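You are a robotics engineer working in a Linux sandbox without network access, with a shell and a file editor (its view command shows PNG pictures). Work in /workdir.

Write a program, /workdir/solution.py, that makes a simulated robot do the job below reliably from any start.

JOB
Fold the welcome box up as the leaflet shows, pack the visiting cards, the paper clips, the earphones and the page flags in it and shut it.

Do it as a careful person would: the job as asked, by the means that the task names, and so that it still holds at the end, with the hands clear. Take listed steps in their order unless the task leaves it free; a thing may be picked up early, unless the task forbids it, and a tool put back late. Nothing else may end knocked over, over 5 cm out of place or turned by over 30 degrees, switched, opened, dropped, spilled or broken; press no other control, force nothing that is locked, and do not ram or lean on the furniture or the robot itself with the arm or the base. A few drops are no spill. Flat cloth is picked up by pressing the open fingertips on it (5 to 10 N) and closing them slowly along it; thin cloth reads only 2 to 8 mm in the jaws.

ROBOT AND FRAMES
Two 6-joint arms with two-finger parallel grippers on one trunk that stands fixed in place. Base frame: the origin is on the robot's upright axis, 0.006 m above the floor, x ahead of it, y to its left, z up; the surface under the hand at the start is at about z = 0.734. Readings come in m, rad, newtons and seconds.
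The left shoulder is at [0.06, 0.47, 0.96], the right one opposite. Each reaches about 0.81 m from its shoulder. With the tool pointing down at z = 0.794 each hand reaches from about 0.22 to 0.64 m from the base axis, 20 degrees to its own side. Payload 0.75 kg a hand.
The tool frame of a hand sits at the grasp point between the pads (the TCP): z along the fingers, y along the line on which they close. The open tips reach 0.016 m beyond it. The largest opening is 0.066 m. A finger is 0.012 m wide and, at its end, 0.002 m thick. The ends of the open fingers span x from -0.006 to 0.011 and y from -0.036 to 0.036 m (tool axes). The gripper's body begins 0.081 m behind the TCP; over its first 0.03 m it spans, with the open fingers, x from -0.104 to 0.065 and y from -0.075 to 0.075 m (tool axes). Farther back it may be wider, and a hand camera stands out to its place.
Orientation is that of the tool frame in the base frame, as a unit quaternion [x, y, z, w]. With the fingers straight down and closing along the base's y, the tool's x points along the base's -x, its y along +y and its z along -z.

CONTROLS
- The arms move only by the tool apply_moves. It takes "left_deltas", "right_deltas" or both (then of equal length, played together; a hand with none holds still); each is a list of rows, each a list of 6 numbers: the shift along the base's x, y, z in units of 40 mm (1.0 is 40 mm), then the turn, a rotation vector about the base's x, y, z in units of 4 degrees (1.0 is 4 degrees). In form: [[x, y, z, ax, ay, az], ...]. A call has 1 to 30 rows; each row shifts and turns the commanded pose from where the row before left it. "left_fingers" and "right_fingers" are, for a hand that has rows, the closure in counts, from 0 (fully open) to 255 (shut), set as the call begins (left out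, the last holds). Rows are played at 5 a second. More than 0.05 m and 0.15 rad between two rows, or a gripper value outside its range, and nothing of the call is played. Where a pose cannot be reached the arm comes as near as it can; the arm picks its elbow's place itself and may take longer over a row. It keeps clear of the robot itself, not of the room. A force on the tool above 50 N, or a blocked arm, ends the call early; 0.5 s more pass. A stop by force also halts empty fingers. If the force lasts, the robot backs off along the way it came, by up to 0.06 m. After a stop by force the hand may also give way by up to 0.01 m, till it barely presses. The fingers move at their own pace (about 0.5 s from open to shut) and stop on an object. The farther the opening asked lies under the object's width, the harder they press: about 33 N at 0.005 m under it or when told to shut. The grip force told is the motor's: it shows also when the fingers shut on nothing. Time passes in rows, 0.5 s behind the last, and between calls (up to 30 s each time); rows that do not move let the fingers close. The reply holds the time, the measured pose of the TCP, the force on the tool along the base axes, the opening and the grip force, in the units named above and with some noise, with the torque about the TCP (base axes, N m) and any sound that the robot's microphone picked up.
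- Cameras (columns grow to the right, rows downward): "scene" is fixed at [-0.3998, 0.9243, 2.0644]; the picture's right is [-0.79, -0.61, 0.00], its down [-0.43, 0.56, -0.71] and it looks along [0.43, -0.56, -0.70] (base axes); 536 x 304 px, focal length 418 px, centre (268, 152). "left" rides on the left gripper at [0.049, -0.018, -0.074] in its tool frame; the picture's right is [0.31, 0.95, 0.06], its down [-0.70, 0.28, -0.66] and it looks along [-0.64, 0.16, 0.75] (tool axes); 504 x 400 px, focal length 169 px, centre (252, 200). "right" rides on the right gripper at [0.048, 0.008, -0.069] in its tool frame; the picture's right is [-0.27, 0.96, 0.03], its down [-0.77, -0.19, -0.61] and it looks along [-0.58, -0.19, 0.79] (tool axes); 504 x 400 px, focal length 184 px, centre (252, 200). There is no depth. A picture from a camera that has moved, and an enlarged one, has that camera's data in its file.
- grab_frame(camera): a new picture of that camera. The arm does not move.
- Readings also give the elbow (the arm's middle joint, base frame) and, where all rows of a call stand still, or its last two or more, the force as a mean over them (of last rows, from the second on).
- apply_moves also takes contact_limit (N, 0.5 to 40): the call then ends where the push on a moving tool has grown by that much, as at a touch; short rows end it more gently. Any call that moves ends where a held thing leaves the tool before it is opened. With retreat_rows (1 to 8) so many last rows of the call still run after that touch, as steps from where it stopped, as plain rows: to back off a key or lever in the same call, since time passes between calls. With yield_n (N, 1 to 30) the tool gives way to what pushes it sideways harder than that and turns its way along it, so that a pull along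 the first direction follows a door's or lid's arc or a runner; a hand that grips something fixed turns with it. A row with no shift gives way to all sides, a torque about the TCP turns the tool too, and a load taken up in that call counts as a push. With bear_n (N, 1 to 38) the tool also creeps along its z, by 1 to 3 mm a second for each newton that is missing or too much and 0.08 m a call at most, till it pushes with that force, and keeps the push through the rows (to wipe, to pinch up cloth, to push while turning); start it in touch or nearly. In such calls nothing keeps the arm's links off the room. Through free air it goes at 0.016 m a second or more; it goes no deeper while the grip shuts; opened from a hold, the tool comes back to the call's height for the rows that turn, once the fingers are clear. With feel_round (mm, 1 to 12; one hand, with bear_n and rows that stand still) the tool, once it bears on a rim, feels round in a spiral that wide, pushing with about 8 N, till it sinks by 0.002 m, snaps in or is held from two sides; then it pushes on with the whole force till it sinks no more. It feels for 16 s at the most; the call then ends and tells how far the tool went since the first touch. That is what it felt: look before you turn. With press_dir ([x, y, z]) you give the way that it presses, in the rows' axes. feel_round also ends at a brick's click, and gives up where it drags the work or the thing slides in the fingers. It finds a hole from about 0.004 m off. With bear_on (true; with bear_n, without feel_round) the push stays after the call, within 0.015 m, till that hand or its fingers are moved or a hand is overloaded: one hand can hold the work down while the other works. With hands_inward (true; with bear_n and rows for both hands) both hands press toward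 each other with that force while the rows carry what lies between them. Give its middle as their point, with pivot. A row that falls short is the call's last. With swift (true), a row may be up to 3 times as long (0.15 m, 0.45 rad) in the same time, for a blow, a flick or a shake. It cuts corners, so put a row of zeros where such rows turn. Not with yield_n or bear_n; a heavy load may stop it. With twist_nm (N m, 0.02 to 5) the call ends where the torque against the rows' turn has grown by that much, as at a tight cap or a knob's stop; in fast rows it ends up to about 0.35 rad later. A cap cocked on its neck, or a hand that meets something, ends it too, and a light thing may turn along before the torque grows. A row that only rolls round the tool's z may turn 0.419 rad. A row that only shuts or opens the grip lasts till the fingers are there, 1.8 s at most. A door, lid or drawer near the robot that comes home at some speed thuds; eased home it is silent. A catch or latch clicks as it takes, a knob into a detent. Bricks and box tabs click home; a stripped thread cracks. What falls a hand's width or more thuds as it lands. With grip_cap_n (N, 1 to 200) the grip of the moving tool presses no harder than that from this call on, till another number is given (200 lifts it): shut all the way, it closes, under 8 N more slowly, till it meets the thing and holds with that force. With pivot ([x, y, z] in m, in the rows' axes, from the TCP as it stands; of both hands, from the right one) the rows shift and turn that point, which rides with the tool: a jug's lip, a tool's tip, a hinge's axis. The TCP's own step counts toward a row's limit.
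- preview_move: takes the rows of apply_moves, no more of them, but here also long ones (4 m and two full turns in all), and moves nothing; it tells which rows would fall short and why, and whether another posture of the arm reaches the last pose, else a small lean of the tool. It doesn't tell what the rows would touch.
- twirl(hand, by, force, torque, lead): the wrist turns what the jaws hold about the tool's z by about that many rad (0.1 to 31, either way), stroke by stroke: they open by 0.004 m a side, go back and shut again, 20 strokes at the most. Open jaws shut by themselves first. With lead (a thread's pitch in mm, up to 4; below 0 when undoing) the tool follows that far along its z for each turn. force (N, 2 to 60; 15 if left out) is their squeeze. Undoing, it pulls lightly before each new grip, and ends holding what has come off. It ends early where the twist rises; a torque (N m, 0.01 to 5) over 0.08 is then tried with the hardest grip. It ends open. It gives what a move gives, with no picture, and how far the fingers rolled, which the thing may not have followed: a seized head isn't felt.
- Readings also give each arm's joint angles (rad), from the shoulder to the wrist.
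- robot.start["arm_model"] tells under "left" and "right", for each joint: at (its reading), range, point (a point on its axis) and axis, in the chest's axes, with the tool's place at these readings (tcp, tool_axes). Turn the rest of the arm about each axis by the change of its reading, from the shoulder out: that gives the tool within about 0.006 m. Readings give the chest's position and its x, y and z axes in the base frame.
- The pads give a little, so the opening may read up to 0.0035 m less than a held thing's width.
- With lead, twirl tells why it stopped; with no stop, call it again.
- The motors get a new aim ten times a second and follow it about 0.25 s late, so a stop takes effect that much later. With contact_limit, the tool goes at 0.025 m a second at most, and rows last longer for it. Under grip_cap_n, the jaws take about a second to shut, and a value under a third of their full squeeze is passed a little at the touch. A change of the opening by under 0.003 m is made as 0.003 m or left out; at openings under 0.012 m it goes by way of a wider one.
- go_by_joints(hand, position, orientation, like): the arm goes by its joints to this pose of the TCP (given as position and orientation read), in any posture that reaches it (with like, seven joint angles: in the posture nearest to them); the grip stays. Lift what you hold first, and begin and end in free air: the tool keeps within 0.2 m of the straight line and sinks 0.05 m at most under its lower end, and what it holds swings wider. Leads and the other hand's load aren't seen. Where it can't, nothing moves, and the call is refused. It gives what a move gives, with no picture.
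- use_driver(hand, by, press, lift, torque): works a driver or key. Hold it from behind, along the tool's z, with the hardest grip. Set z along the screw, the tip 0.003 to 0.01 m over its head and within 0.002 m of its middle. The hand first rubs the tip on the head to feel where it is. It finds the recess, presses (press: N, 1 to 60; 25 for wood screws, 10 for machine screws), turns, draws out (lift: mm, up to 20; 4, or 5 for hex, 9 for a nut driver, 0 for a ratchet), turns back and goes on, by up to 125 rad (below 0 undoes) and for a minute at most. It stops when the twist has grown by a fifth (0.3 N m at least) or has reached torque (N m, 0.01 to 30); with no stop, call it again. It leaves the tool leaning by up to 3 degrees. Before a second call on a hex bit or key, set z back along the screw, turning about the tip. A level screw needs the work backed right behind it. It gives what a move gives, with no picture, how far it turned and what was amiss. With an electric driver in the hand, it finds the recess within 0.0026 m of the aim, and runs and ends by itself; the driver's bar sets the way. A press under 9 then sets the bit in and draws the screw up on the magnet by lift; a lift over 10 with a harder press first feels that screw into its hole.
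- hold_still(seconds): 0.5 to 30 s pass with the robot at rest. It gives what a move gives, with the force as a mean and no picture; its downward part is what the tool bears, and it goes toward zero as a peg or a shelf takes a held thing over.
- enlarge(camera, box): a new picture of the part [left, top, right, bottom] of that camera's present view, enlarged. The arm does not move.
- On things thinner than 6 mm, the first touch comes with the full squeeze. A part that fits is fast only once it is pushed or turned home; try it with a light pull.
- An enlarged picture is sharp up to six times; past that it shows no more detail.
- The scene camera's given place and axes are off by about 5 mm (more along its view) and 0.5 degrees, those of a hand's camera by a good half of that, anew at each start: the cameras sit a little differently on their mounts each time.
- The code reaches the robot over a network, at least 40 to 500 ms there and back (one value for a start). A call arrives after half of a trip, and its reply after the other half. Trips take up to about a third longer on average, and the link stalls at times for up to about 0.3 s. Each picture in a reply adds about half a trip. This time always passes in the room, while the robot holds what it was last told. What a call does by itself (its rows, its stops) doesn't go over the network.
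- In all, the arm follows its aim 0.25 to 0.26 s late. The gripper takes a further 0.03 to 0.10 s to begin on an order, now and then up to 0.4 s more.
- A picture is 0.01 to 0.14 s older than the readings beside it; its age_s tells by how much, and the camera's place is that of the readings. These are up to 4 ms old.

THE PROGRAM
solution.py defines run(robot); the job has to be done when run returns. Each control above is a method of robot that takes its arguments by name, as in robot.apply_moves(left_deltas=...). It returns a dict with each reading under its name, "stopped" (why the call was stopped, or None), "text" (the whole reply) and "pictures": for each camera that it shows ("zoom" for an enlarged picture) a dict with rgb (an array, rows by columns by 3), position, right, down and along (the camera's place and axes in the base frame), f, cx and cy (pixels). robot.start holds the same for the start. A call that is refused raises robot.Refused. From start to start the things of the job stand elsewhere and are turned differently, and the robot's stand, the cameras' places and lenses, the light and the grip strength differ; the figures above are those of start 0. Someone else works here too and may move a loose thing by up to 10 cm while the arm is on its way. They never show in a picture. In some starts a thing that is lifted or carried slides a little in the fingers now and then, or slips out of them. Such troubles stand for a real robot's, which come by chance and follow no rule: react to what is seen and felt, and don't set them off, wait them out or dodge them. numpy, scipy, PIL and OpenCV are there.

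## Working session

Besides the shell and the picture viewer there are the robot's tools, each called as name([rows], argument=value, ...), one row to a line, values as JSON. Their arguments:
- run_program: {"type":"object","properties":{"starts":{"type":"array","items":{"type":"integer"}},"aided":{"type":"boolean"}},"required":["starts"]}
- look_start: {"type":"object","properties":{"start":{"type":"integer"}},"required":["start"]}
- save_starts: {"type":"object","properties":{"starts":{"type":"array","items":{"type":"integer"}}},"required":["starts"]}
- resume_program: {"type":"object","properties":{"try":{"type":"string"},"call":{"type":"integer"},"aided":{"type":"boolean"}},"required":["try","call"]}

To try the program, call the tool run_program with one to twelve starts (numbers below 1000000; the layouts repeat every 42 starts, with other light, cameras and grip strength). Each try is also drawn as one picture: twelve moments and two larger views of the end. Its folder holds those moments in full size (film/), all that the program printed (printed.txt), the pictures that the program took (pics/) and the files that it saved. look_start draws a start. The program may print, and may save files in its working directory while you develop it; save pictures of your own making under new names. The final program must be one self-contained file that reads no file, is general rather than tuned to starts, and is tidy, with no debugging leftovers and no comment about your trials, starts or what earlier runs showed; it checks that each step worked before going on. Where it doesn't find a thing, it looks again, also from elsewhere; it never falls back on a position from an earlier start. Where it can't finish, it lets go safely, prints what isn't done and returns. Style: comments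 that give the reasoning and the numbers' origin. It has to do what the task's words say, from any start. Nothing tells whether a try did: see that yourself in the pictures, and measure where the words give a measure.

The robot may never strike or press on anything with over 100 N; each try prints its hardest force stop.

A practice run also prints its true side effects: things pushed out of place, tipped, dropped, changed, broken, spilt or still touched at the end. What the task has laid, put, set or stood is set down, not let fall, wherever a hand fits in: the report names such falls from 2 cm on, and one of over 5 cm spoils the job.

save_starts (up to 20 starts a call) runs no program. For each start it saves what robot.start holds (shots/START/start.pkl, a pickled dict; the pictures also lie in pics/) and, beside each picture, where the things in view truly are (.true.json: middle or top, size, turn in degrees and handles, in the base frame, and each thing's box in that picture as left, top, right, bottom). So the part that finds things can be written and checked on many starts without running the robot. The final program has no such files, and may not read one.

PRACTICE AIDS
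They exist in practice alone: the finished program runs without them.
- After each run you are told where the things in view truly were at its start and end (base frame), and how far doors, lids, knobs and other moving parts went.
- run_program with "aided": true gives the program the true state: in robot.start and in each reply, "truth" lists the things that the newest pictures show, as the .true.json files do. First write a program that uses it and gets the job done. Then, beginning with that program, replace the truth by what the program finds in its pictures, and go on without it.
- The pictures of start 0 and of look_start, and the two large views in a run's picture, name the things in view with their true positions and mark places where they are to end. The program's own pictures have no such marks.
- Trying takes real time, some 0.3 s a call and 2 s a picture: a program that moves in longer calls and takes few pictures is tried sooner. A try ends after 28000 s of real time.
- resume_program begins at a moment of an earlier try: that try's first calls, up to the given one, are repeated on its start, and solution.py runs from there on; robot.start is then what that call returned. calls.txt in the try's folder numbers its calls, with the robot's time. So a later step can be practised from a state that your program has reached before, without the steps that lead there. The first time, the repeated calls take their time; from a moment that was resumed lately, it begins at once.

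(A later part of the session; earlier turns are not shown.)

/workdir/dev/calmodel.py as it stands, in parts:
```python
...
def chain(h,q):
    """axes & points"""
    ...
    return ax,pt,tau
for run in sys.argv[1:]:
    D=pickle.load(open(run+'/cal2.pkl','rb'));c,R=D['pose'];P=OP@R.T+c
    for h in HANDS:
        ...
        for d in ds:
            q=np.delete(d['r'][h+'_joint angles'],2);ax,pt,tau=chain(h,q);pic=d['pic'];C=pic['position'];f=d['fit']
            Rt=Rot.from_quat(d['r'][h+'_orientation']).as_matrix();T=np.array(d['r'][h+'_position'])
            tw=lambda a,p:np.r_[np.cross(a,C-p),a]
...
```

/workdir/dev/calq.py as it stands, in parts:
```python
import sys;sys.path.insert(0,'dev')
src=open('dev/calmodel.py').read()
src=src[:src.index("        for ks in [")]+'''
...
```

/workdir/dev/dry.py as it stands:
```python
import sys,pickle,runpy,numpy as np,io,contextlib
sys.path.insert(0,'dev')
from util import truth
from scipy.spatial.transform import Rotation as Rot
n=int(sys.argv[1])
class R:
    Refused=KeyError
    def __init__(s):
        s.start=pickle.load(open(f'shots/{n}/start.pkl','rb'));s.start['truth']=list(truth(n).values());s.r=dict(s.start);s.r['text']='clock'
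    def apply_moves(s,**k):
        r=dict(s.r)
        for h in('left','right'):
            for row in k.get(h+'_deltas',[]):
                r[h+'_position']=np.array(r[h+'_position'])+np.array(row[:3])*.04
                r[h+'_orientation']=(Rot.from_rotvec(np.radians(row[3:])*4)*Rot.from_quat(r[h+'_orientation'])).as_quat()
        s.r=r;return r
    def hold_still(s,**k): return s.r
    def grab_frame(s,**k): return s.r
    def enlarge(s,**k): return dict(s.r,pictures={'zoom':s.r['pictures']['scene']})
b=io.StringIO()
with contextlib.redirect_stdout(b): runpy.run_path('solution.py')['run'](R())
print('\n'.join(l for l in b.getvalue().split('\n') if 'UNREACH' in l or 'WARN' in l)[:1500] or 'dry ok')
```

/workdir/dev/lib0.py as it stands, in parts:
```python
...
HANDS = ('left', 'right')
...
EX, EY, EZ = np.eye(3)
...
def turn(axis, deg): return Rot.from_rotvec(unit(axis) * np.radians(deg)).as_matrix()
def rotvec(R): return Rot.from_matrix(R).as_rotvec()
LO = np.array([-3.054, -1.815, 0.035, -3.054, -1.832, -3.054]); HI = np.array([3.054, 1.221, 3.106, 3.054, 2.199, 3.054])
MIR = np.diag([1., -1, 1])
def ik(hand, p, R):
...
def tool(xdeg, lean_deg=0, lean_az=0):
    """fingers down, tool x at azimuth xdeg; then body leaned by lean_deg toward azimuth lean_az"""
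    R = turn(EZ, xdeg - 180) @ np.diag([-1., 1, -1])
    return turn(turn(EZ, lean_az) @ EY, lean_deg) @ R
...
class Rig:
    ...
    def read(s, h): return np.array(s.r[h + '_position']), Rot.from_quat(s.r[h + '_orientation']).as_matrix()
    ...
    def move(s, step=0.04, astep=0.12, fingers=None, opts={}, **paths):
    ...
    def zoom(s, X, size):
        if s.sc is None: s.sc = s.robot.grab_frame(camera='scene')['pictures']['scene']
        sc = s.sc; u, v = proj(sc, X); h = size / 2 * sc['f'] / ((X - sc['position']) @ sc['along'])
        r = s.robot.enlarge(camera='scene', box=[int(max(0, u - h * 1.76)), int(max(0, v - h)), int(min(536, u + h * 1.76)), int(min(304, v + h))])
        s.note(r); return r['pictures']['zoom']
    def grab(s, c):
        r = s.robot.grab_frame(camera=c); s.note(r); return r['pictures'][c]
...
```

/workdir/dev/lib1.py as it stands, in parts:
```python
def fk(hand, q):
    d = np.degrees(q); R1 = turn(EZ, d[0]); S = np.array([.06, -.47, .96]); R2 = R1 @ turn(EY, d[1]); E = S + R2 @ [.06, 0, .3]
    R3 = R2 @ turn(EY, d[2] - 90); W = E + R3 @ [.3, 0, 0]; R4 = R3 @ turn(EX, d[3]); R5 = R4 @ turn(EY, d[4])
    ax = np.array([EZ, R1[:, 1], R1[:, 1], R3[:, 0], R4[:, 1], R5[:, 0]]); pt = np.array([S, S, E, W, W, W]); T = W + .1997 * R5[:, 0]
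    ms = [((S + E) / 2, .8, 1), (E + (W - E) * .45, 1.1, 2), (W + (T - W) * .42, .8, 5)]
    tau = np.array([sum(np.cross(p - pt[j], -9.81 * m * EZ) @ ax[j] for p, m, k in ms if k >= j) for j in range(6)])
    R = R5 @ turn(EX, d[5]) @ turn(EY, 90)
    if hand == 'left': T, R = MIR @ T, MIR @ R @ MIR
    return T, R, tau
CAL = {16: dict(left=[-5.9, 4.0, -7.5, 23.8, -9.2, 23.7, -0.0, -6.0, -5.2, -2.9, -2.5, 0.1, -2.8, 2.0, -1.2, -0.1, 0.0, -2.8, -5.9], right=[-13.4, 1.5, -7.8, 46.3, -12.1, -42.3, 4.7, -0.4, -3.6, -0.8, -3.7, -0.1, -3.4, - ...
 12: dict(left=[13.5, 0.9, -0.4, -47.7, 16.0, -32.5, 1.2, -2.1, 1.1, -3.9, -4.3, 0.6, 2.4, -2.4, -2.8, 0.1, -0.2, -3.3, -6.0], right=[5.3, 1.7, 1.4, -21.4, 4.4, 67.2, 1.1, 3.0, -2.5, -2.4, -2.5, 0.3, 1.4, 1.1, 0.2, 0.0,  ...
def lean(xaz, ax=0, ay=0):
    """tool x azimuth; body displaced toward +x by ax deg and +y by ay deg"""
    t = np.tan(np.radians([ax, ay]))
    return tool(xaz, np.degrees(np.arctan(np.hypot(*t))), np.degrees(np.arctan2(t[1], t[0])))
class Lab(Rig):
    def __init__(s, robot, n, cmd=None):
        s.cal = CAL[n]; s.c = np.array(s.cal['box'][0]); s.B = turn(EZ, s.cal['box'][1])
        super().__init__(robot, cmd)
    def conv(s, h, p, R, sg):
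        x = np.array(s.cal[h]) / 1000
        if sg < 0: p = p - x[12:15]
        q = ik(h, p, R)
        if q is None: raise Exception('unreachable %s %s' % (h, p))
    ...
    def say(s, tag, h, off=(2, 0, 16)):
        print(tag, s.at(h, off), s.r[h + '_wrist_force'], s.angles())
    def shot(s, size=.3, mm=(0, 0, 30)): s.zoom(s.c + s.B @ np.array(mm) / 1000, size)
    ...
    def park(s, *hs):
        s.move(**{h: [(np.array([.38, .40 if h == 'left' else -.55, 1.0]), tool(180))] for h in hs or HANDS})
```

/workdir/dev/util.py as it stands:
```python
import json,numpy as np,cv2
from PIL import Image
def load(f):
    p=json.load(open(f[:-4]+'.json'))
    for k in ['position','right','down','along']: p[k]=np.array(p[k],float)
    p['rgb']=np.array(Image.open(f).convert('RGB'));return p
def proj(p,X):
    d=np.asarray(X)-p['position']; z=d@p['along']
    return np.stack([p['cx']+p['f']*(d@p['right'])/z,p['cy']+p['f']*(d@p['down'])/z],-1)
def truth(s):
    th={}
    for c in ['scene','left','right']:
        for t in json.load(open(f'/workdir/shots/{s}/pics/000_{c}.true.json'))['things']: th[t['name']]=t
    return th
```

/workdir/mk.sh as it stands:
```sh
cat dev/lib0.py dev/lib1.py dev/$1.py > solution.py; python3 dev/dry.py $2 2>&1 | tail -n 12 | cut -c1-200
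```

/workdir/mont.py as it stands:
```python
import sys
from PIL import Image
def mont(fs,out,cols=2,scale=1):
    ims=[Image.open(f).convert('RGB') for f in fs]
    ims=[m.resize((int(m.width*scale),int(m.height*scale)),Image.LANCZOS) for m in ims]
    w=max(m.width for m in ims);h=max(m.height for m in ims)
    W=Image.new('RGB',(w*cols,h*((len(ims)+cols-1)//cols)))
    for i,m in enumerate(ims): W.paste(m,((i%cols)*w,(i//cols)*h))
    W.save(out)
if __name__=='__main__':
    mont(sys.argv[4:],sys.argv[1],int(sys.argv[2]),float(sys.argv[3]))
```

run_program(starts=[16], aided=true)

```text
start 16: the program ran to its end; ended at 72 s after 32 calls; force stops 0; side effects: welcome is still touched; picture: runs/007_start16/film.png
truly, at the start (base frame, m): welcome box middle [0.366, -0.017, 0.749], turned -2.0 degrees; visiting cards middle [0.567, 0.383, 0.758], turned -18.0 degrees; welcome box inside top [0.366, -0.015, 0.751], turned -2.0 degrees; paper clips middle [0.58, -0.365, 0.757], turned 79.0 degrees; earphones middle [0.421, -0.372, 0.759], turned 132.0 degrees; page flags middle [0.61, 0.256, 0.756], turned 101.0 degrees; welcome box back wall middle [0.371, 0.089, 0.749], turned to -0.0 degrees (shut 90.0, open 0.0); welcome box left back ear middle [0.26, 0.093, 0.749], turned to 0.0 degrees (shut 90.0, open 0.0); welcome box lid middle [0.375, 0.19, 0.749], turned to 0.0 degrees (shut 90.0, open 0.0); welcome box left lid wing middle [0.274, 0.197, 0.749], turned to 0.0 degrees (shut 90.0, open 0.0); welcome box left side middle [0.255, -0.013, 0.749], turned to 0.0 degrees (shut 90.0, open 0.0); welcome box right back ear middle [0.482, 0.084, 0.749], turned to 0.0 degrees (shut 90.0, open 0.0); welcome box right lid wing middle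 [0.476, 0.189, 0.749], turned to 0.0 degrees (shut 90.0, open 0.0); welcome box lid flap middle [0.379, 0.286, 0.749], turned to 0.0 degrees (shut 90.0, open 0.0); welcome box inner wall middle [0.36, -0.179, 0.749], turned to 0.0 degrees (shut 90.0, open 0.0); welcome box wall top middle [0.361, -0.151, 0.749], turned to -0.0 degrees (shut 90.0, open 0.0)
truly, at the end (base frame, m): welcome box middle [0.367, -0.025, 0.749], turned -3.0 degrees; visiting cards middle [0.567, 0.383, 0.758], turned -18.0 degrees; welcome box inside top [0.368, -0.023, 0.751], turned -3.0 degrees; paper clips middle [0.58, -0.365, 0.757], turned 79.0 degrees; earphones middle [0.421, -0.372, 0.759], turned 132.0 degrees; page flags middle [0.61, 0.256, 0.756], turned 101.0 degrees; welcome box back wall middle [0.374, 0.081, 0.749], turned to 0.0 degrees (shut 90.0, open 0.0); welcome box right side middle [0.478, -0.031, 0.749], turned to 0.0 degrees (shut 90.0, open 0.0); welcome box left back ear middle [0.263, 0.087, 0.749], turned to 0.1 degrees (shut 90.0, open 0.0); welcome box right back ear middle [0.485, 0.074, 0.749], turned to 0.1 degrees (shut 90.0, open 0.0); welcome box left side middle [0.257, -0.018, 0.749], turned to 0.0 degrees (shut 90.0, open 0.0); welcome box right front ear middle [0.472, -0.139, 0.749], turned to 0.0 degrees (shut 90.0, open 0.0); welcome box front wall middle [0.361, -0.131, 0.749], turned to 0.0 degrees (shut 90.0, open 0.0); welcome box lid middle [0.38, 0.182, 0.749], turned to -0.0 degrees (shut 90.0, open 0.0); welcome box wall top middle [0.36, -0.159, 0.749], turned to 0.0 degrees (shut 90.0, open 0.0); welcome box inner wall middle [0.358, -0.186, 0.749], turned to -0.0 degrees (shut 90.0, open 0.0)
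truly, parts that move: welcome box back wall turns from 90 (shut) to 0 (open) degrees: -0 at the start, -0 to -0 on the way, 0 at the end; welcome box left back ear turns from 90 (shut) to 0 (open) degrees: 0 at the start, 0 to 0.1 on the way, 0.1 at the end; welcome box lid turns from 90 (shut) to 0 (open) degrees: 0 at the start, 0 to 0 on the way, -0 at the end; welcome box left lid wing turns from 90 (shut) to 0 (open) degrees: 0 at the start, 0 to 0 on the way, 0 at the end; welcome box left side turns from 90 (shut) to 0 (open) degrees: 0 at the start, 0 to 0 on the way, 0 at the end; welcome box right back ear turns from 90 (shut) to 0 (open) degrees: 0 at the start, 0 to 0.1 on the way, 0.1 at the end; welcome box right lid wing turns from 90 (shut) to 0 (open) degrees: 0 at the start, 0 to 0 on the way, 0 at the end; welcome box lid flap turns from 90 (shut) to 0 (open) degrees: 0 at the start, 0 to 0 on the way, 0 at the end
L6 [-0.8 52.4  9.7] [1.9, 0.5, 2.7]  box [0.366, -0.017, 0.749] -2.0 t0
  R [147.1 -24.    3.8] [-1.7, -2.1, 2.7]  box [0.366, -0.017, 0.749] -2.0 t0
L3 [-0.7 52.2  9.2] [-1.2, 4.9, 9.4]  box [0.366, -0.017, 0.749] -2.0 t0
  R [147.3 -23.8   2.5] [-3.3, -3.4, 5.0]  box [0.366, -0.017, 0.749] -2.0 t0
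L0 [-0.4 51.5  9.3] [-1.7, 5.7, 11.7]  box [0.367, -0.018, 0.749] -2.0 t0
  R [148.  -24.1   2.3] [-4.8, -6.4, 8.0]  box [0.367, -0.018, 0.749] -2.0 t0
L-3 [-0.2 51.2  9.1] [-4.8, 8.9, 17.7]  box [0.367, -0.018, 0.749] -2.0 t0
  R [148.4 -24.3   2. ] [-8.2, -8.4, 11.5]  box [0.367, -0.018, 0.749] -2.0 t0
L-6 [ 0.1 51.   8.8] [-4.7, 11.3, 21.7]  box [0.368, -0.018, 0.749] -2.0 t0
  R [149.  -24.4   2. ] [-7.1, -7.1, 10.8]  box [0.368, -0.018, 0.749] -2.0 t0
L-9 [ 0.4 50.6  8.9] [-7.4, 14.8, 24.9]  box [0.368, -0.019, 0.749] -1.0 t0
  R [149.5 -24.5   2. ] [-5.3, -7.5, 11.6]  box [0.368, -0.019, 0.749] -1.0 t0
 a0 r53 [149.7 -26.1   2.6] [7.7, 3.6, 6.7]  box [0.368, -0.019, 0.749] -1.0 t0
 a0 r50 [149.5 -26.9   3.1] [10.2, 5.7, 3.6]  box [0.368, -0.019, 0.749] -1.0 t0
 a0 r47 [148.9 -28.    3.4] [11.8, 6.0, 3.1]  box [0.368, -0.019, 0.749] -1.0 t0
 a0 r44 [146.5 -28.7   3.8] [11.9, 5.3, 3.7]  box [0.368, -0.02, 0.749] -2.0 t0
 a5 r43 [144.5 -29.6   3.7] [10.3, 4.9, 1.6]  box [0.368, -0.02, 0.749] -2.0 t0
 a10 r42 [140.7 -30.7   3.6] [9.1, 4.2, 0.4]  box [0.368, -0.02, 0.749] -2.0 t0
 a15 r41 [138.  -31.3   3.2] [9.9, 4.7, -2.0]  box [0.368, -0.02, 0.749] -2.0 t0
 a20 r40 [136.9 -33.6   3.3] [11.6, 3.2, -3.0]  box [0.367, -0.021, 0.749] -2.0 t0
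 a30 r38 [124.2 -31.3   4.3] [7.3, 4.2, -3.0]  box [0.366, -0.023, 0.749] -3.0 t0
 a45 r35 [109.  -27.    6.8] [7.5, 6.2, -5.5]  box [0.366, -0.023, 0.749] -3.0 t0
 a60 r35 [102.  -26.7  13. ] [6.4, 4.4, -4.4]  box [0.366, -0.023, 0.749] -3.0 t0
 a75 r35 [ 94.1 -26.6  16.1] [7.1, 4.5, -3.7]  box [0.366, -0.023, 0.749] -3.0 t0
 a90 r35 [ 84.1 -26.6  18.8] [6.5, 4.9, -4.8]  box [0.366, -0.023, 0.749] -3.0 t0
up [102.1 -25.   68.1] [-0.2, 0.0, -4.2]  box [0.366, -0.023, 0.749] -3.0 t0
 wait 1  box [0.366, -0.023, 0.749] -3.0 t0
 wait 3  box [0.367, -0.024, 0.749] -3.0 t0
 wait 10  box [0.367, -0.024, 0.749] -3.0 t0
 wait 30  box [0.367, -0.025, 0.749] -3.0 t0
 box [0.367, -0.025, 0.749] -3.0 t0
```

```bash
cd /workdir; d=$(ls -d runs/*/ | tail -1); head -14 ${d}printed.txt; python3 mont.py pics/m.png 2 1 $(ls ${d}pics/*zoom.png)
```

```text
L6 [-0.8 52.4  9.7] [1.9, 0.5, 2.7]  box [0.366, -0.017, 0.749] -2.0 t0
  R [147.1 -24.    3.8] [-1.7, -2.1, 2.7]  box [0.366, -0.017, 0.749] -2.0 t0
L3 [-0.7 52.2  9.2] [-1.2, 4.9, 9.4]  box [0.366, -0.017, 0.749] -2.0 t0
  R [147.3 -23.8   2.5] [-3.3, -3.4, 5.0]  box [0.366, -0.017, 0.749] -2.0 t0
L0 [-0.4 51.5  9.3] [-1.7, 5.7, 11.7]  box [0.367, -0.018, 0.749] -2.0 t0
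  R [148.  -24.1   2.3] [-4.8, -6.4, 8.0]  box [0.367, -0.018, 0.749] -2.0 t0
L-3 [-0.2 51.2  9.1] [-4.8, 8.9, 17.7]  box [0.367, -0.018, 0.749] -2.0 t0
  R [148.4 -24.3   2. ] [-8.2, -8.4, 11.5]  box [0.367, -0.018, 0.749] -2.0 t0
L-6 [ 0.1 51.   8.8] [-4.7, 11.3, 21.7]  box [0.368, -0.018, 0.749] -2.0 t0
  R [149.  -24.4   2. ] [-7.1, -7.1, 10.8]  box [0.368, -0.018, 0.749] -2.0 t0
L-9 [ 0.4 50.6  8.9] [-7.4, 14.8, 24.9]  box [0.368, -0.019, 0.749] -1.0 t0
  R [149.5 -24.5   2. ] [-5.3, -7.5, 11.6]  box [0.368, -0.019, 0.749] -1.0 t0
 a0 r53 [149.7 -26.1   2.6] [7.7, 3.6, 6.7]  box [0.368, -0.019, 0.749] -1.0 t0
 a0 r50 [149.5 -26.9   3.1] [10.2, 5.7, 3.6]  box [0.368, -0.019, 0.749] -1.0 t0
```

View /workdir/pics/m.png

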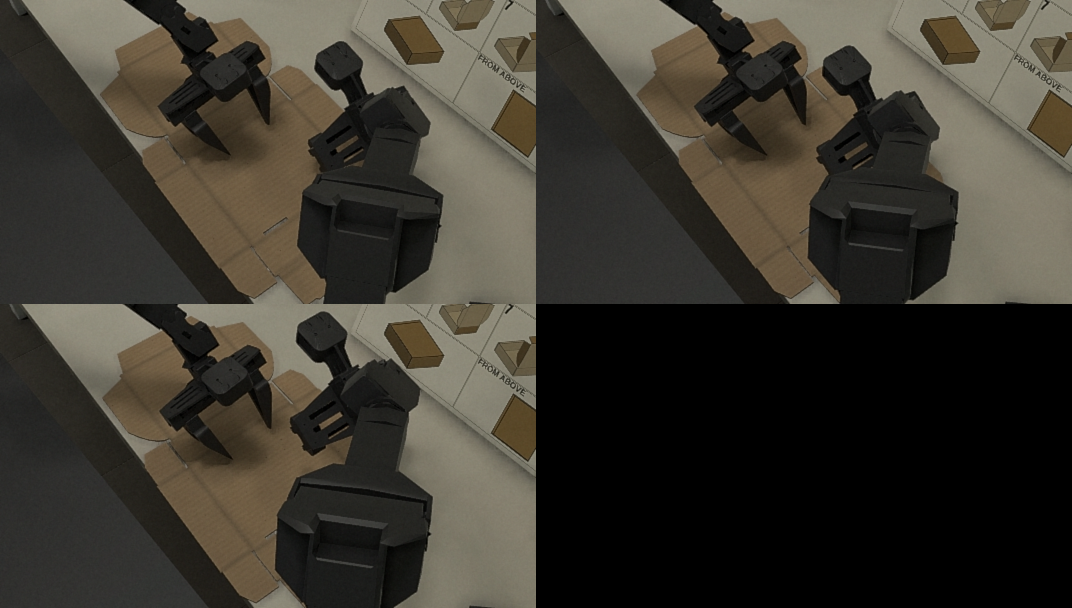

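```bash
cd /workdir; cat > dev/stiff.py <<'E'
import sys;sys.path.insert(0,'dev')
src=open('dev/calmodel.py').read();exec(src[:src.index("for run in sys.argv")])
for run in ['runs/005_start16','runs/005_start12']:
    D=pickle.load(open(run+'/cal2.pkl','rb'))
    for h in HANDS:
        E=[];TA=[];Q=[];G=[]
        for d in D['data']:
            if d['h']!=h: continue
            q=np.delete(d['r'][h+'_joint angles'],2);ax,pt,tau=chain(h,q);T=np.array(d['r'][h+'_position'])
            E.append(ik(h,*d['cmd'])-q);Q.append(q);G.append(tau)
            TA.append(np.cross(ax,T-pt)@d['r'][h+'_wrist_force']+ax@d['r'][h+'_torque'])
        E,TA,Q,G=map(np.array,(E,TA,Q,G));S=np.sign(np.diff(Q,axis=0))
        print(run,h)
        for j in range(6):
            A=np.c_[S[:,j],np.ones(len(S))];x=np.linalg.lstsq(A,E[1:,j],rcond=None)[0]
            k=np.polyfit(E[:,j],TA[:,j],1)
            print(' j',j,'dead,off mrad',np.round(x*1000,1),'res %.1f'%((A@x-E[1:,j]).std()*1000),'kp,t0',np.round(k,2),'res %.2f'%(np.polyval(k,E[:,j])-TA[:,j]).std(), np.round((E[1:,j]*S[:,j])[:12]*1000))
E
python3 dev/stiff.py
```

```text
runs/005_start16 left
 j 0 dead,off mrad [ 1.7 -0.1] res 7.3 kp,t0 [10.05  0.1 ] res 0.61 [14.  9. -9.  8.  1. 12. -8.  6. -2. -5.  5. -6.]
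 j 1 dead,off mrad [12.6 -4. ] res 12.5 kp,t0 [23.42  0.53] res 0.66 [ 12. -10.  43.  37.   9.  13.   4.  16.   4.  -2.   6.  20.]
 j 2 dead,off mrad [13.6 -8.9] res 18.7 kp,t0 [-78.95  -0.24] res 1.73 [ 17. -10.  38.  35.  23.   5.  14.  36.  -2.   7.  -0.  17.]
 j 3 dead,off mrad [-1.1 -7.7] res 19.8 kp,t0 [-1.9   0.01] res 0.12 [-29.  26. -14.  25. -18.  16. -28.   6.  -9. -24.  36. -23.]
 j 4 dead,off mrad [ 5.5 -6.9] res 18.1 kp,t0 [45.5   0.67] res 1.73 [ -6. -19.  47.  40.   4.  10.  16.  23.   8. -21.  18. -30.]
 j 5 dead,off mrad [1.3 4.3] res 15.1 kp,t0 [-0.18 -0.  ] res 0.07 [-17.   0.  -4. -18.  16.   2. -27.  13. -15.  -1.  34. -13.]
runs/005_start16 right
 j 0 dead,off mrad [4.4 5.6] res 6.0 kp,t0 [-10.39   0.03] res 0.45 [14. -6. 15. -5. 14. -6.  1. 12. -1. 11. -4. 10.]
 j 1 dead,off mrad [ 8.9 -3.1] res 10.8 kp,t0 [-10.32   0.32] res 0.43 [ 11.  15.   2.  13.  13. -16.  17.  32.  21.   2. -10.  -9.]
 j 2 dead,off mrad [ 8.7 -9. ] res 13.0 kp,t0 [-49.78   0.01] res 1.61 [-8.  2.  9. -5. 21.  9. 39. 20. 25.  4. -1.  4.]
 j 3 dead,off mrad [ 14.  -15.3] res 19.7 kp,t0 [-2.68 -0.05] res 0.16 [-32. -12.  31. -12.  32.  21.   2.  18.  72. -15.   6.  29.]
 j 4 dead,off mrad [  1.8 -10.3] res 17.2 kp,t0 [6.34 0.46] res 1.29 [ 17.  -2. -14.   6.   2.  -1. -17. -33.  42. -19. -32. -21.]
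 j 5 dead,off mrad [ 2.1 14.3] res 21.5 kp,t0 [-0.72  0.01] res 0.07 [-25.  21. -20.  15.  35. -13.  11.  -1. -73.  23.   8.  16.]
runs/005_start12 left
 j 0 dead,off mrad [ 1.8 -0.2] res 8.6 kp,t0 [16.95  0.01] res 0.63 [ 16.  -7.   9.   1.  14.  -5.   6. -12.  -9.  -7.   8. -12.]
 j 1 dead,off mrad [ 7.3 -9.6] res 12.2 kp,t0 [7.92 0.56] res 0.83 [  7. -27.  42.   7.  19.   0.   7.  23.  13. -20.   2.  21.]
 j 2 dead,off mrad [4.6 2.4] res 19.2 kp,t0 [-37.58   0.59] res 2.33 [ 10. -43.  45.  24.   8.   7.  24.  17.   4. -24.   2.  15.]
 j 3 dead,off mrad [ 4.9 -5.2] res 25.7 kp,t0 [-1.56  0.01] res 0.13 [ 29.  28.  31. -16.  23. -40.   5. -29.  38. -24.  43. -28.]
 j 4 dead,off mrad [ 0.2 -8.3] res 18.9 kp,t0 [-0.63  0.43] res 1.81 [ -8. -46.  47.  15.   6.  23.  14. -17.   8. -36.   9. -21.]
 j 5 dead,off mrad [3.2 3.1] res 22.2 kp,t0 [ 0.04 -0.  ] res 0.09 [-16.  -6. -22.  16.  -9. -41.  16. -19.  46.  10.  37. -20.]
runs/005_start12 right
 j 0 dead,off mrad [4.7 7.2] res 6.0 kp,t0 [-20.15   0.18] res 0.48 [18. -8. 17. -7. 15. -4. -3. 14. -2.  9. -5. 16.]
 j 1 dead,off mrad [11.4 -7.3] res 11.4 kp,t0 [-1.44  0.28] res 0.47 [ 14.  23.   1.  19.  12.  -5.  13.  43.  28.  -6. -26.  15.]
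 j 2 dead,off mrad [6.3 2.3] res 17.6 kp,t0 [-33.37   0.63] res 1.72 [ 14.  19.  -1.  11.  12.  -9.  31.  39.  32.  -9. -33.  -7.]
 j 3 dead,off mrad [ 11.7 -14.8] res 21.6 kp,t0 [-0.82  0.  ] res 0.16 [-28. -17.  28.  -9.  37.  25.  -7.  19.  74. -16.   1.  34.]
 j 4 dead,off mrad [  2.3 -17.9] res 20.8 kp,t0 [9.87 0.6 ] res 1.28 [ 40. -16. -23.  19.   8.  -8. -14. -46.  53. -27. -44.  -5.]
 j 5 dead,off mrad [ 7.1 17.9] res 22.2 kp,t0 [-0.61  0.01] res 0.08 [-22.  29. -19.  25.  39.  -9.  20. -10. -73.  27.  11.  40.]
```

```bash
cd /workdir; cat > dev/e2.py <<'E'
def run(robot):
    g = Lab(robot, 16); g.park(); log = []
    def rec(tag):
        log.append((tag, {h: g.cmd[h] for h in HANDS}, {a: b for a, b in g.r.items() if a not in ('pictures', 'text', 'truth')}))
    rec('park')
    q0 = np.array([.3, .55, 1.0, 0.1, 1.1, 0.])
    def goq(q, **k): g.move(**{h: [fk(h, q)[:2]] for h in HANDS}, **k)
    goq(q0); rec('q0')
    for j in range(6):
        for d in (.08, .16, .15, .14, .13, .12, .08, 0, -.08, -.07, -.06, -.05, -.04, 0):
            goq(q0 + np.eye(6)[j] * d * (1 if j < 3 else 2), step=.015); rec((j, d))
    g.move(**{h: [g.cmd[h]] * 10 for h in HANDS}); rec('still')
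    g.park(); rec('park')
    pickle.dump(log, open('log.pkl', 'wb'))
E
sh mk.sh e2 16
```

```text
dry ok
```

run_program(starts=[16], aided=true)

```text
start 16: the program ran to its end; ended at 91 s after 88 calls; force stops 0; side effects: none; picture: runs/008_start16/film.png
truly, at the start (base frame, m): welcome box middle [0.366, -0.017, 0.749], turned -2.0 degrees; visiting cards middle [0.567, 0.383, 0.758], turned -18.0 degrees; welcome box inside top [0.366, -0.015, 0.751], turned -2.0 degrees; paper clips middle [0.58, -0.365, 0.757], turned 79.0 degrees; earphones middle [0.421, -0.372, 0.759], turned 132.0 degrees; page flags middle [0.61, 0.256, 0.756], turned 101.0 degrees; welcome box back wall middle [0.371, 0.089, 0.749], turned to -0.0 degrees (shut 90.0, open 0.0); welcome box left back ear middle [0.26, 0.093, 0.749], turned to 0.0 degrees (shut 90.0, open 0.0); welcome box lid middle [0.375, 0.19, 0.749], turned to 0.0 degrees (shut 90.0, open 0.0); welcome box left lid wing middle [0.274, 0.197, 0.749], turned to 0.0 degrees (shut 90.0, open 0.0); welcome box left side middle [0.255, -0.013, 0.749], turned to 0.0 degrees (shut 90.0, open 0.0); welcome box right back ear middle [0.482, 0.084, 0.749], turned to 0.0 degrees (shut 90.0, open 0.0); welcome box right lid wing middle [0.476, 0.189, 0.749], turned to 0.0 degrees (shut 90.0, open 0.0); welcome box lid flap middle [0.379, 0.286, 0.749], turned to 0.0 degrees (shut 90.0, open 0.0); welcome box inner wall middle [0.36, -0.179, 0.749], turned to 0.0 degrees (shut 90.0, open 0.0); welcome box wall top middle [0.361, -0.151, 0.749], turned to -0.0 degrees (shut 90.0, open 0.0)
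truly, at the end (base frame, m): welcome box middle [0.366, -0.017, 0.749], turned -2.0 degrees; visiting cards middle [0.567, 0.383, 0.758], turned -18.0 degrees; welcome box inside top [0.366, -0.015, 0.751], turned -2.0 degrees; paper clips middle [0.58, -0.365, 0.757], turned 79.0 degrees; earphones middle [0.421, -0.372, 0.759], turned 132.0 degrees; page flags middle [0.61, 0.256, 0.756], turned 101.0 degrees; fuse carrier middle [0.403, 0.545, 0.769], turned -79.0 degrees; welcome box lid flap middle [0.379, 0.286, 0.749], turned to 0.0 degrees (shut 90.0, open 0.0); fuse module middle [0.5, 0.489, 0.766], turned -39.0 degrees; fuse block middle [0.403, 0.545, 0.758], turned -79.0 degrees; welcome box lid middle [0.375, 0.19, 0.749], turned to 0.0 degrees (shut 90.0, open 0.0); end block middle [0.44, 0.622, 0.763], turned -36.0 degrees; mains module middle [0.598, 0.483, 0.766], turned -121.0 degrees; welcome box left lid wing middle [0.274, 0.197, 0.749], turned to 0.0 degrees (shut 90.0, open 0.0); welcome box right lid wing middle [0.476, 0.189, 0.749], turned to 0.0 degrees (shut 90.0, open 0.0); mains module middle [0.609, 0.608, 0.766], turned -119.0 degrees
truly, parts that move: welcome box back wall turns from 90 (shut) to 0 (open) degrees: -0 at the start, -0 to -0 on the way, -0 at the end; welcome box left back ear turns from 90 (shut) to 0 (open) degrees: 0 at the start, 0 to 0 on the way, 0 at the end; welcome box lid turns from 90 (shut) to 0 (open) degrees: 0 at the start, 0 to 0 on the way, 0 at the end; welcome box left lid wing turns from 90 (shut) to 0 (open) degrees: 0 at the start, 0 to 0 on the way, 0 at the end; welcome box left side turns from 90 (shut) to 0 (open) degrees: 0 at the start, 0 to 0 on the way, 0 at the end; welcome box right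 back ear turns from 90 (shut) to 0 (open) degrees: 0 at the start, 0 to 0 on the way, 0 at the end; welcome box right lid wing turns from 90 (shut) to 0 (open) degrees: 0 at the start, 0 to 0 on the way, 0 at the end; welcome box lid flap turns from 90 (shut) to 0 (open) degrees: 0 at the start, 0 to 0 on the way, 0 at the end
```

```bash
cd /workdir; python3 - <<'E'
import sys,glob;sys.path.insert(0,'dev')
src=open('dev/calmodel.py').read();exec(src[:src.index("for run in sys.argv")])
log=pickle.load(open(sorted(glob.glob('runs/*/log.pkl'))[-1],'rb'))
for h in HANDS:
  cur={}
  for tag,cmd,r in log:
    q=np.delete(r[h+'_joint angles'],2);ax,pt,tau=chain(h,q);T=np.array(r[h+'_position'])
    e=(ik(h,*cmd[h])-q)*1000;ta=np.cross(ax,T-pt)@r[h+'_wrist_force']
    if isinstance(tag,str): print(h,tag,np.round(e),np.round(ta,1),np.round((cmd[h][0]-T)*1000,1))
    else: cur.setdefault(tag[0],[]).append((e[tag[0]],ta[tag[0]],(ax@r[h+'_torque'])[tag[0]]))
  for j,v in cur.items(): v=np.array(v);print(j,np.round(v[:,0]).astype(int),np.round(v[:,1 if j<3 else 2],2 if j>2 else 1))
E
```

```text
left park [ -1.  -2.   9.  -9. -10.  -5.] [ 0.2 -0.4 -2.4  0.1 -1.4  0. ] [ 0.1  2.  -1.8]
left q0 [ 12.   4. -21. -22.  -5.  12.] [ 0.   1.4  3.  -0.1  2.  -0. ] [ 3.4 -4.1  6.2]
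left still [  5.  -7.  -5. -22.   4.  24.] [-0.  -1.  -2.   0.1 -1.4  0. ] [0.6 0.8 5.3]
left park [  6.  -4.  10. -19.  -6.  20.] [-0.2 -0.2 -1.9 -0.1 -1.2  0. ] [-0.8  2.4 -1.3]
0 [ 6  8  1  5  2  5  3  3  4 10 10  9  9  9] [-0.4 -0.6  0.2  0.2  0.3  0.2  0.3  0.4  0.   0.1 -0.7  0.4  0.1 -0.4]
1 [  3   8  -3 -13 -23 -25 -19 -26 -31 -19  -9   1  -1   2] [-0.4 -1.4 -0.5 -0.2  1.3  0.  -1.  -0.2  1.6 -0.4  0.  -0.1  0.6 -1.4]
2 [  7  -4 -14 -22 -20 -16 -14 -16 -17  -5   5  -3   4   0] [-1.4 -1.4  0.9  2.9  2.4  1.9  3.   2.9  3.2 -0.4 -1.2 -1.6 -1.6 -1.9]
3 [-14  -8 -21 -18 -20 -16 -24 -26 -27 -17 -17 -16 -15 -15] [-0.07 -0.12  0.04  0.    0.02  0.04  0.07  0.04  0.05 -0.02 -0.04 -0.08 -0.07 -0.05]
4 [ -2   1  -1  -9  -3   0  -7 -10  -9  -3  -1   0   4  -7] [-0.07 -0.06 -0.06  0.06  0.1   0.11  0.13  0.12  0.07 -0.11 -0.09 -0.15 -0.07 -0.07]
5 [17 13  7  4  7  3 10  9  8 21 28 24 23 24] [-0.02 -0.05  0.04  0.07  0.1   0.07  0.08  0.1   0.03 -0.03 -0.05 -0.07 -0.1  -0.08]
right park [  5.   3.  -3. -16. -16.   1.] [0.3 0.3 1.9 0.1 1.1 0. ] [ 3.9 -2.4 -0.3]
right q0 [  7.  -2. -14. -19.  -8.  14.] [ 0.2  1.4  2.8 -0.   1.9 -0. ] [3.5 1.9 6. ]
right still [  7.  -7.  -5. -20.  -3.  19.] [-0.3  0.7  1.2 -0.1  0.8  0. ] [0.9 1.2 5.8]
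right park [  5. -11.  13. -17. -12.   6.] [ 0.4 -0.2 -2.1  0.2 -1.3  0. ] [-1.6 -1.4 -0.4]
0 [ 8 11  1  2  1  3  5  2  4 10 13 13 10  7] [-0.2 -0.4 -0.3  0.3  0.5 -0.2  0.5  0.   0.1 -0.6 -0.3  0.   0.4 -0.2]
1 [  9   7  -3 -13 -23 -30 -26 -31 -31 -21 -11  -3   2   0] [-1.3 -1.3  1.3  1.2  1.8  1.9  0.9  2.4  2.4  1.5 -1.1 -0.  -1.1 -0.9]
2 [  3  -9 -21 -21 -17 -16 -18 -19 -15  -5   3   6  -5  -5] [-1.1 -1.2  2.4  2.4  2.7  2.6  2.5  2.5  3.1  0.8 -1.2  0.8 -0.5 -0.6]
3 [ -9  -8 -17 -14 -24 -16 -21 -22 -27 -19 -23 -16 -24 -15] [-0.09 -0.12  0.06  0.03  0.05  0.02  0.    0.02  0.01 -0.08 -0.04 -0.07 -0.05 -0.06]
4 [  2  -1  -3  -2   2  -7  -7 -10  -1   9   6   5   4   0] [-0.05 -0.02 -0.01  0.09  0.07  0.07  0.08  0.13  0.08 -0.12 -0.09 -0.05 -0.1  -0.08]
5 [17 15  7  8  2  3  5  7 13 17 21 26 23 19] [-0.08 -0.07  0.06  0.03  0.12  0.09  0.08  0.06  0.04 -0.06 -0.1  -0.06 -0.11 -0.06]
```

```bash
cd /workdir; cat > dev/stiff.py <<'E'
import sys,glob;sys.path.insert(0,'dev')
src=open('dev/calmodel.py').read();exec(src[:src.index("for run in sys.argv")])
def an(h,seq,n):
    st=pickle.load(open(f'shots/{n}/start.pkl','rb'));R0=Rot.from_quat(st[h+'_orientation']).as_matrix()
    Q=np.array([np.delete(r[h+'_joint angles'],2) for c,r in seq]);G=np.array([chain(h,q)[2] for q in Q])[1:]
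    dq=np.diff(Q,axis=0);S=np.sign(dq);W=abs(dq)>.03
    def res(x):
        E=np.array([ik(h,c[0]+x[:3],c[1]@Rot.from_rotvec(x[3:6]).as_matrix()) for c,r in seq])[1:]-Q[1:]
        return (E-S*x[6:12]-G*np.r_[0,x[12:16],0])*W
    o=least_squares(lambda x:np.r_[res(x).ravel(),x[12:]*.1],np.zeros(16));r=res(o.x)
    print(h,n,'dp',np.round(o.x[:3]*1000,1),'dR',np.round(o.x[3:6]*1000),'exp',np.round(rotvec(R0.T@tool(180))*1000),'dead',np.round(o.x[6:12]*1000,1),'g',np.round(o.x[12:]*1000,1),'res',np.round(np.sqrt((r**2).sum(0)/W.sum(0))*1000,1))
    return r
log=pickle.load(open('runs/008_start16/log.pkl','rb'))
for h in HANDS: an(h,[(c[h],r) for t,c,r in log],16)
for n in (16,12):
    D=pickle.load(open(f'runs/005_start{n}/cal2.pkl','rb'))
    for h in HANDS: r=an(h,[(d['cmd'],d['r']) for d in D['data'] if d['h']==h],n)
print(np.round(r.T*1000))
E
python3 dev/stiff.py
```

```text
left 16 dp [-0.9  0.   8.4] dR [ 18. -15.   1.] exp [ 20. -16.  -4.] dead [ 2.6 13.5  9.8  4.4  1.8  5.6] g [ -2.9  -1.1 -21.4 -26.8] res [1.5 2.3 3.8 2.4 1.8 2.6]
right 16 dp [0.5 0.3 9.1] dR [-16. -16.  -1.] exp [-18. -14.   4.] dead [ 2.7 14.8  8.4  3.3  4.1  5.4] g [ -2.5  -4.2 -16.    0.8] res [1.7 2.7 3.6 2.9 2.4 2.5]
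left 16 dp [-1.5  1.3 11. ] dR [ 17. -13.   1.] exp [ 20. -16.  -4.] dead [ 2.  15.7 11.1  4.4  4.5  7.8] g [ -3.8   0.6   2.2 -10.3] res [2.9 2.8 6.7 4.5 5.  3.5]
right 16 dp [-0.  -1.2  6.7] dR [-17. -12.  -0.] exp [-18. -14.   4.] dead [ 3.6 11.   7.8  4.7  4.1  4.9] g [ -2.2  -3.  -19.7  -2.8] res [1.9 8.  7.2 3.4 3.9 4.8]
left 12 dp [ 0.6 -1.6  9.6] dR [ 17. -20.  -0.] exp [ 16. -18.  -6.] dead [ 2.1 11.5  6.4  3.2  2.1  6.4] g [ -2.8  -1.1  -2.9 -20.9] res [3.5 7.4 7.4 4.  4.8 3.8]
right 12 dp [ 1.4 -0.6  8.3] dR [-19. -12.  -1.] exp [-18. -14.   4.] dead [ 3.9 11.6  5.8  4.3  2.9  8.2] g [ -2.5  -2.1 -19.3 -15.2] res [2.  8.3 8.4 3.5 5.6 4.8]
[[  2.  -2.   1.  -2.  -2.  -5.   1.   1.   2.  -4.   2.   1.  -1.  -1.   0.  -2.  -0.   1.   0.   2.   1.]
 [ 11.  -9.  -3.  -7.  -0.  -0.  -2.  -9.  -8.  -1.  -2.  -3.   3.   0.  -3.  -2.   4.   6.   0.  24.   0.]
 [ -3.  14.   4.  13.   2.   7.   3.   9.   7.  -5.   4.  -2.  -7.  -7.   0.   7.   3.  -9.  -6. -15. -19.]
 [ -0.  -1.   4.   3.  -3.   3.  -2.   3.  -4.   2.   1.  -3.   0.   5.   4.  -4.   7.   1.  -1.   6.  -3.]
 [ -1.  -5.  -0.  -5.   1.   3.   2.  -6.  -6.   7.  -1.  12.   7.   3.   2. -10.  -7.   3.   6.   4.   6.]
 [ -2.   1.   1.   1.  -2.  -5.   3.   1.  13.  -4.   7.   3.  -3.  -6.   0.  -2.  -8.   2.   2.  -6.   6.]]
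```

```bash
cd /workdir
python3 - <<'E'
s=open('dev/lib1.py').read()
s=s[:s.index('class Lab')]
s=s.replace("    return T, R, tau\n","    if hand == 'left': ax = -ax @ MIR; pt = pt @ MIR\n    return T, R, tau, ax, pt\n")
s+='''
DEAD = np.array([3, 14, 9, 4, 3.5, 6]) / 1000; SAG = np.array([0, 2.5, 2.1, 15, 15, 0]) / 1000; KP = np.array([110, 100, 230, 18, 22, 10.])
TIP = (2, 0, 16)
class Lab(Rig):
    """waypoint = (point mm in box frame, R in box frame, tool offset mm, force N in box frame)"""
    def __init__(s, robot, n):
        s.cal = CAL[n]; s.c = np.array(s.cal['box'][0]); s.B = turn(EZ, s.cal['box'][1]); s.n = 0
        super().__init__(robot); s.log = []; s.states = {}
        s.cmd = {h: (fk(h, s.q(h) - SAG * fk(h, s.q(h))[2])[0], tool(180)) for h in HANDS}
        s.qd = {h: s.q(h) for h in HANDS}; s.sg = {h: np.zeros(6) for h in HANDS}; s.bias = {h: np.zeros(6) for h in HANDS}
        s.aim = {h: s.true(h) + (np.zeros(3),) for h in HANDS}
        if STATE: s.__dict__.update(pickle.loads(STATE)); s.note(s.r)
    def note(s, r):
        super().note(r)
        if hasattr(s, 'aim') and r is not s.robot.start: s.n += 1; s.save()
    def save(s):
        s.states[s.n] = pickle.dumps({k: s.__dict__[k] for k in ('cmd', 'qd', 'sg', 'bias', 'aim', 'c', 'B', 'n')} | dict(sc={k: v for k, v in s.sc.items() if k != 'rgb'}))
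        pickle.dump((s.states, s.log), open('state.pkl', 'wb'))
    def offs(s, h, q):
        x = np.array(s.cal[h]) / 1000
        return x[:6] + np.r_[0, x[15:], 0] * fk(h, q)[2], x[12:15]
    def true(s, h):
        q = ik(h, *s.read(h))
        if q is None or abs(q - s.q(h)).max() > .1: q = s.q(h)
        dq, dp = s.offs(h, q); p, R = fk(h, q + dq)[:2]
        return p + dp, R
    def at(s, h, off=TIP):
        p, R = s.true(h)
        return np.round((p + R @ np.array(off) / 1000 - s.c) @ s.B * 1000, 1)
    def W(s, mm, R, off=TIP, F=(0, 0, 0)):
        return s.c + s.B @ np.array(mm) / 1000, s.B @ R, np.array(off) / 1000, s.B @ np.array(F, float)
    def row(s, h):
        q = s.qd[h]; T, R, tau, ax, pt = fk(h, q); F = s.aim[h][2]
        dead = DEAD * np.array([1, .45 + .55 * abs(tau[1]) / 8, 1, 1, 1, 1])
        qc = q - SAG * tau + dead * s.sg[h] + np.cross(ax, T + .016 * R[:, 2] - pt) @ F / KP + s.bias[h]
        if (qc < LO).any() or (qc > HI).any() or qc[2] < .35 or qc[4] < .15: print('UNREACH', h, (T - s.c) @ s.B, qc)
        p, R = fk(h, qc)[:2]; p0, R0 = s.cmd[h]; s.cmd[h] = p, R
        return list(map(float, np.r_[(p - p0) / .04, np.degrees(rotvec(R @ R0.T)) / 4]))
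    def move(s, step=0.03, astep=0.10, fingers=None, opts={}, **paths):
        rows = {h: [] for h in paths}
        for i in range(max(len(v) for v in paths.values())):
            seg = {}
            for h, v in paths.items():
                p, R, off, F = v[min(i, len(v) - 1)]; p0, R0, F0 = s.aim[h]
                seg[h] = (p0 + R0 @ off, p, R0, rotvec(R @ R0.T), off, F0, F)
            k = max(1, *[int(np.ceil(max(np.linalg.norm(v[1] - v[0]) / step, np.linalg.norm(v[3]) / astep, np.linalg.norm(v[6] - v[5]) / 3))) for v in seg.values()])
            for t in np.arange(1, k + 1) / k:
                for h, (p0, p, R0, w, off, F0, F) in seg.items():
                    R = Rot.from_rotvec(w * t).as_matrix() @ R0; T = p0 + (p - p0) * t - R @ off
                    s.aim[h] = T, R, F0 + (F - F0) * t
                    q = ik(h, T - np.array(s.cal[h][12:15]) / 1000, R)
                    if q is None: raise Exception('unreachable %s %s' % (h, (T + R @ off - s.c) @ s.B))
                    q = q - s.offs(h, q)[0]
                    s.sg[h] = np.clip(s.sg[h] + (q - s.qd[h]) / .0008, -1, 1); s.bias[h] = s.bias[h] * np.exp(-abs(q - s.qd[h]) / .15); s.qd[h] = q
                    rows[h].append(s.row(h))
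        return s.play(rows, fingers, opts)
    def play(s, rows, fingers=None, opts={}):
        for i in range(0, len(next(iter(rows.values()))), 30):
            kw = {h + '_deltas': rows[h][i:i + 30] for h in rows}
            for h, f in (fingers or {}).items(): kw[h + '_fingers'] = f
            s.r = s.robot.apply_moves(**kw, **opts); s.note(s.r)
            extra = [l for l in s.r['text'].split('\\n') if not l.startswith(('left_', 'right_', 'clock', 'chest', 'left joints', 'right joints'))]
            if extra: print('   !!', extra)
            if s.r['stopped']: raise Exception(s.r['stopped'])
        for h in rows: s.log.append((h, s.cmd[h], s.read(h), s.q(h), s.sg[h].copy(), s.aim[h][2], s.qd[h]))
    def settle(s, *hs, tol=.0008, n=4):
        for i in range(n):
            rows = {}
            for h in hs:
                if np.linalg.norm(s.true(h)[0] - s.aim[h][0]) < tol: continue
                e = s.qd[h] - ik(h, *s.read(h)); big = abs(e) * [.6, .6, .4, .2, .2, .04] > tol / 2
                s.bias[h] += np.where(big & (np.sign(e) == s.sg[h]), np.clip(e, -.008, .008), 0); s.sg[h] = np.where(big, np.sign(e), s.sg[h])
                rows[h] = [s.row(h)]
            if not rows: break
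            s.play(rows)
    def track(s):
        b = s.th['welcome box']; s.c[:2] = b['centre'][:2]
        for n, sg in (('back wall', 0), ('front wall', 180), ('left side', 90), ('right side', -90)):
            if 'welcome box ' + n in s.fresh:
                a = s.fresh['welcome box ' + n]['axis']; s.B = turn(EZ, np.degrees(np.arctan2(a[1], a[0])) - sg); break
    def say(s, tag, h, off=TIP):
        print(s.n, tag, s.at(h, off), np.round(s.r[h + '_wrist_force']).astype(int), s.angles())
    def angles(s):
        o = super().angles().split(' box')[0]; b = s.fresh.get('welcome box')
        if b:
            v = '%s y%d t%d' % (np.round((np.array(b['centre']) - s.c) * 1000).astype(int), b['yaw'], b['tilt'])
            if v != getattr(s, 'lastbox', None): o += ' box' + v
            s.lastbox = v
        return o
    def shot(s, size=.35, mm=(0, 0, 30)): s.zoom(s.c + s.B @ np.array(mm) / 1000, size)
    def arc(s, h, o, out, R, off, pts, verbose=True, step=.005):
        o = np.array(o, float); out = np.array(out, float); way = []
        for a, r, *F in pts:
            Ra = R(a) if callable(R) else R; d = np.cos(np.radians(a)) * out + np.sin(np.radians(a)) * EZ
            way.append(s.W(o + r * d, Ra, off, -F[0] * d - (F[1] * EZ if len(F) > 1 else 0) if F else (0, 0, 0)))
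            if verbose: s.move(**{h: way[-1:]}, step=step); s.say(' a%d r%d' % (a, r), h, off)
        if not verbose: s.move(**{h: way}, step=step); s.say(' a%d r%d' % (a, r), h, off)
    def go(s, h, R, *pts, off=TIP, f=None, F=(0, 0, 0), **k):
        return s.move(**{h: [s.W(p, R, off, F) for p in pts]}, fingers=None if f is None else {h: f}, **k)
    def wait(s, *ts):
        for t in ts: s.note(s.robot.hold_still(seconds=t)); print(' wait', t, s.angles())
    def park(s, *hs):
        s.move(**{h: [(np.array([.38, .40 if h == 'left' else -.55, 1.0]), tool(180), np.zeros(3), np.zeros(3))] for h in hs or HANDS})
def low(R, y=0):
    """lowest corner of a fingertip"""
    return (2 + (6 if R[2, 0] < 0 else -6), y, 16)
'''
open('dev/lib1.py','w').write(s)
E
cat > mk.sh <<'E'
# usage: mk.sh exp start [run call]
python3 - "$@" <<'P'
import sys,pickle,glob
a=sys.argv
st=pickle.load(open(glob.glob('runs/%s*/state.pkl'%a[3])[0],'rb'))[0][int(a[4])] if len(a)>3 else None
open('solution.py','w').write(open('dev/lib0.py').read()+'STATE=%r\n'%st+open('dev/lib1.py').read()+open('dev/%s.py'%a[1]).read())
P
python3 dev/dry.py $2 2>&1 | tail -n 6 | cut -c1-200
E
cat > dev/e1.py <<'E'
def run(robot):
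    g = Lab(robot, 16); g.park(); g.grab('scene')
    HL = lean(90, 0, 30)
    RA = turn(EY, 10) @ turn(EX, 45) @ tool(270); o = low(RA, -33)
    g.move(left=[g.W((0, 50, z), HL, low(HL)) for z in (100, 10)], right=[g.W((145, -30, z), RA, o) for z in (100, 10)])
    g.say('L', 'left', low(HL)); g.say('R', 'right', o)
    g.settle(*HANDS); g.say('L', 'left', low(HL)); g.say('R', 'right', o)
    g.go('left', HL, (0, 50, 2), off=low(HL), step=.003); g.go('left', HL, (0, 50, 2), off=low(HL), F=(0, 0, -10)); g.say('L', 'left', low(HL))
    g.go('right', RA, (145, -30, 0), off=o, step=.003); g.say('R', 'right', o)
    g.go('right', RA, (145, -30, -1), off=o, F=(0, 0, -2)); g.say('R', 'right', o)
    g.arc('right', (86.5, -30, -1), EX, RA, o, [(0, 53, 1, 1), (0, 50, 1, 1), (0, 48, 3, 1), (0, 47, 4), (5, 47, 4), (10, 46, 4), (15, 46, 3), (20, 45, 3), (30, 42, 2)])
    g.grab('right')
    g.arc('right', (86.5, -30, -1), EX, RA, o, [(45, 38), (60, 35), (75, 35), (90, 35)])
    g.grab('left'); g.grab('right')
    g.go('right', RA, (110, -30, 50), (110, -30, 90), off=o, step=.01); g.say('up', 'right', o)
    g.wait(1, 3, 10, 30)
E
sh mk.sh e1 16
```

```text
dry ok
```

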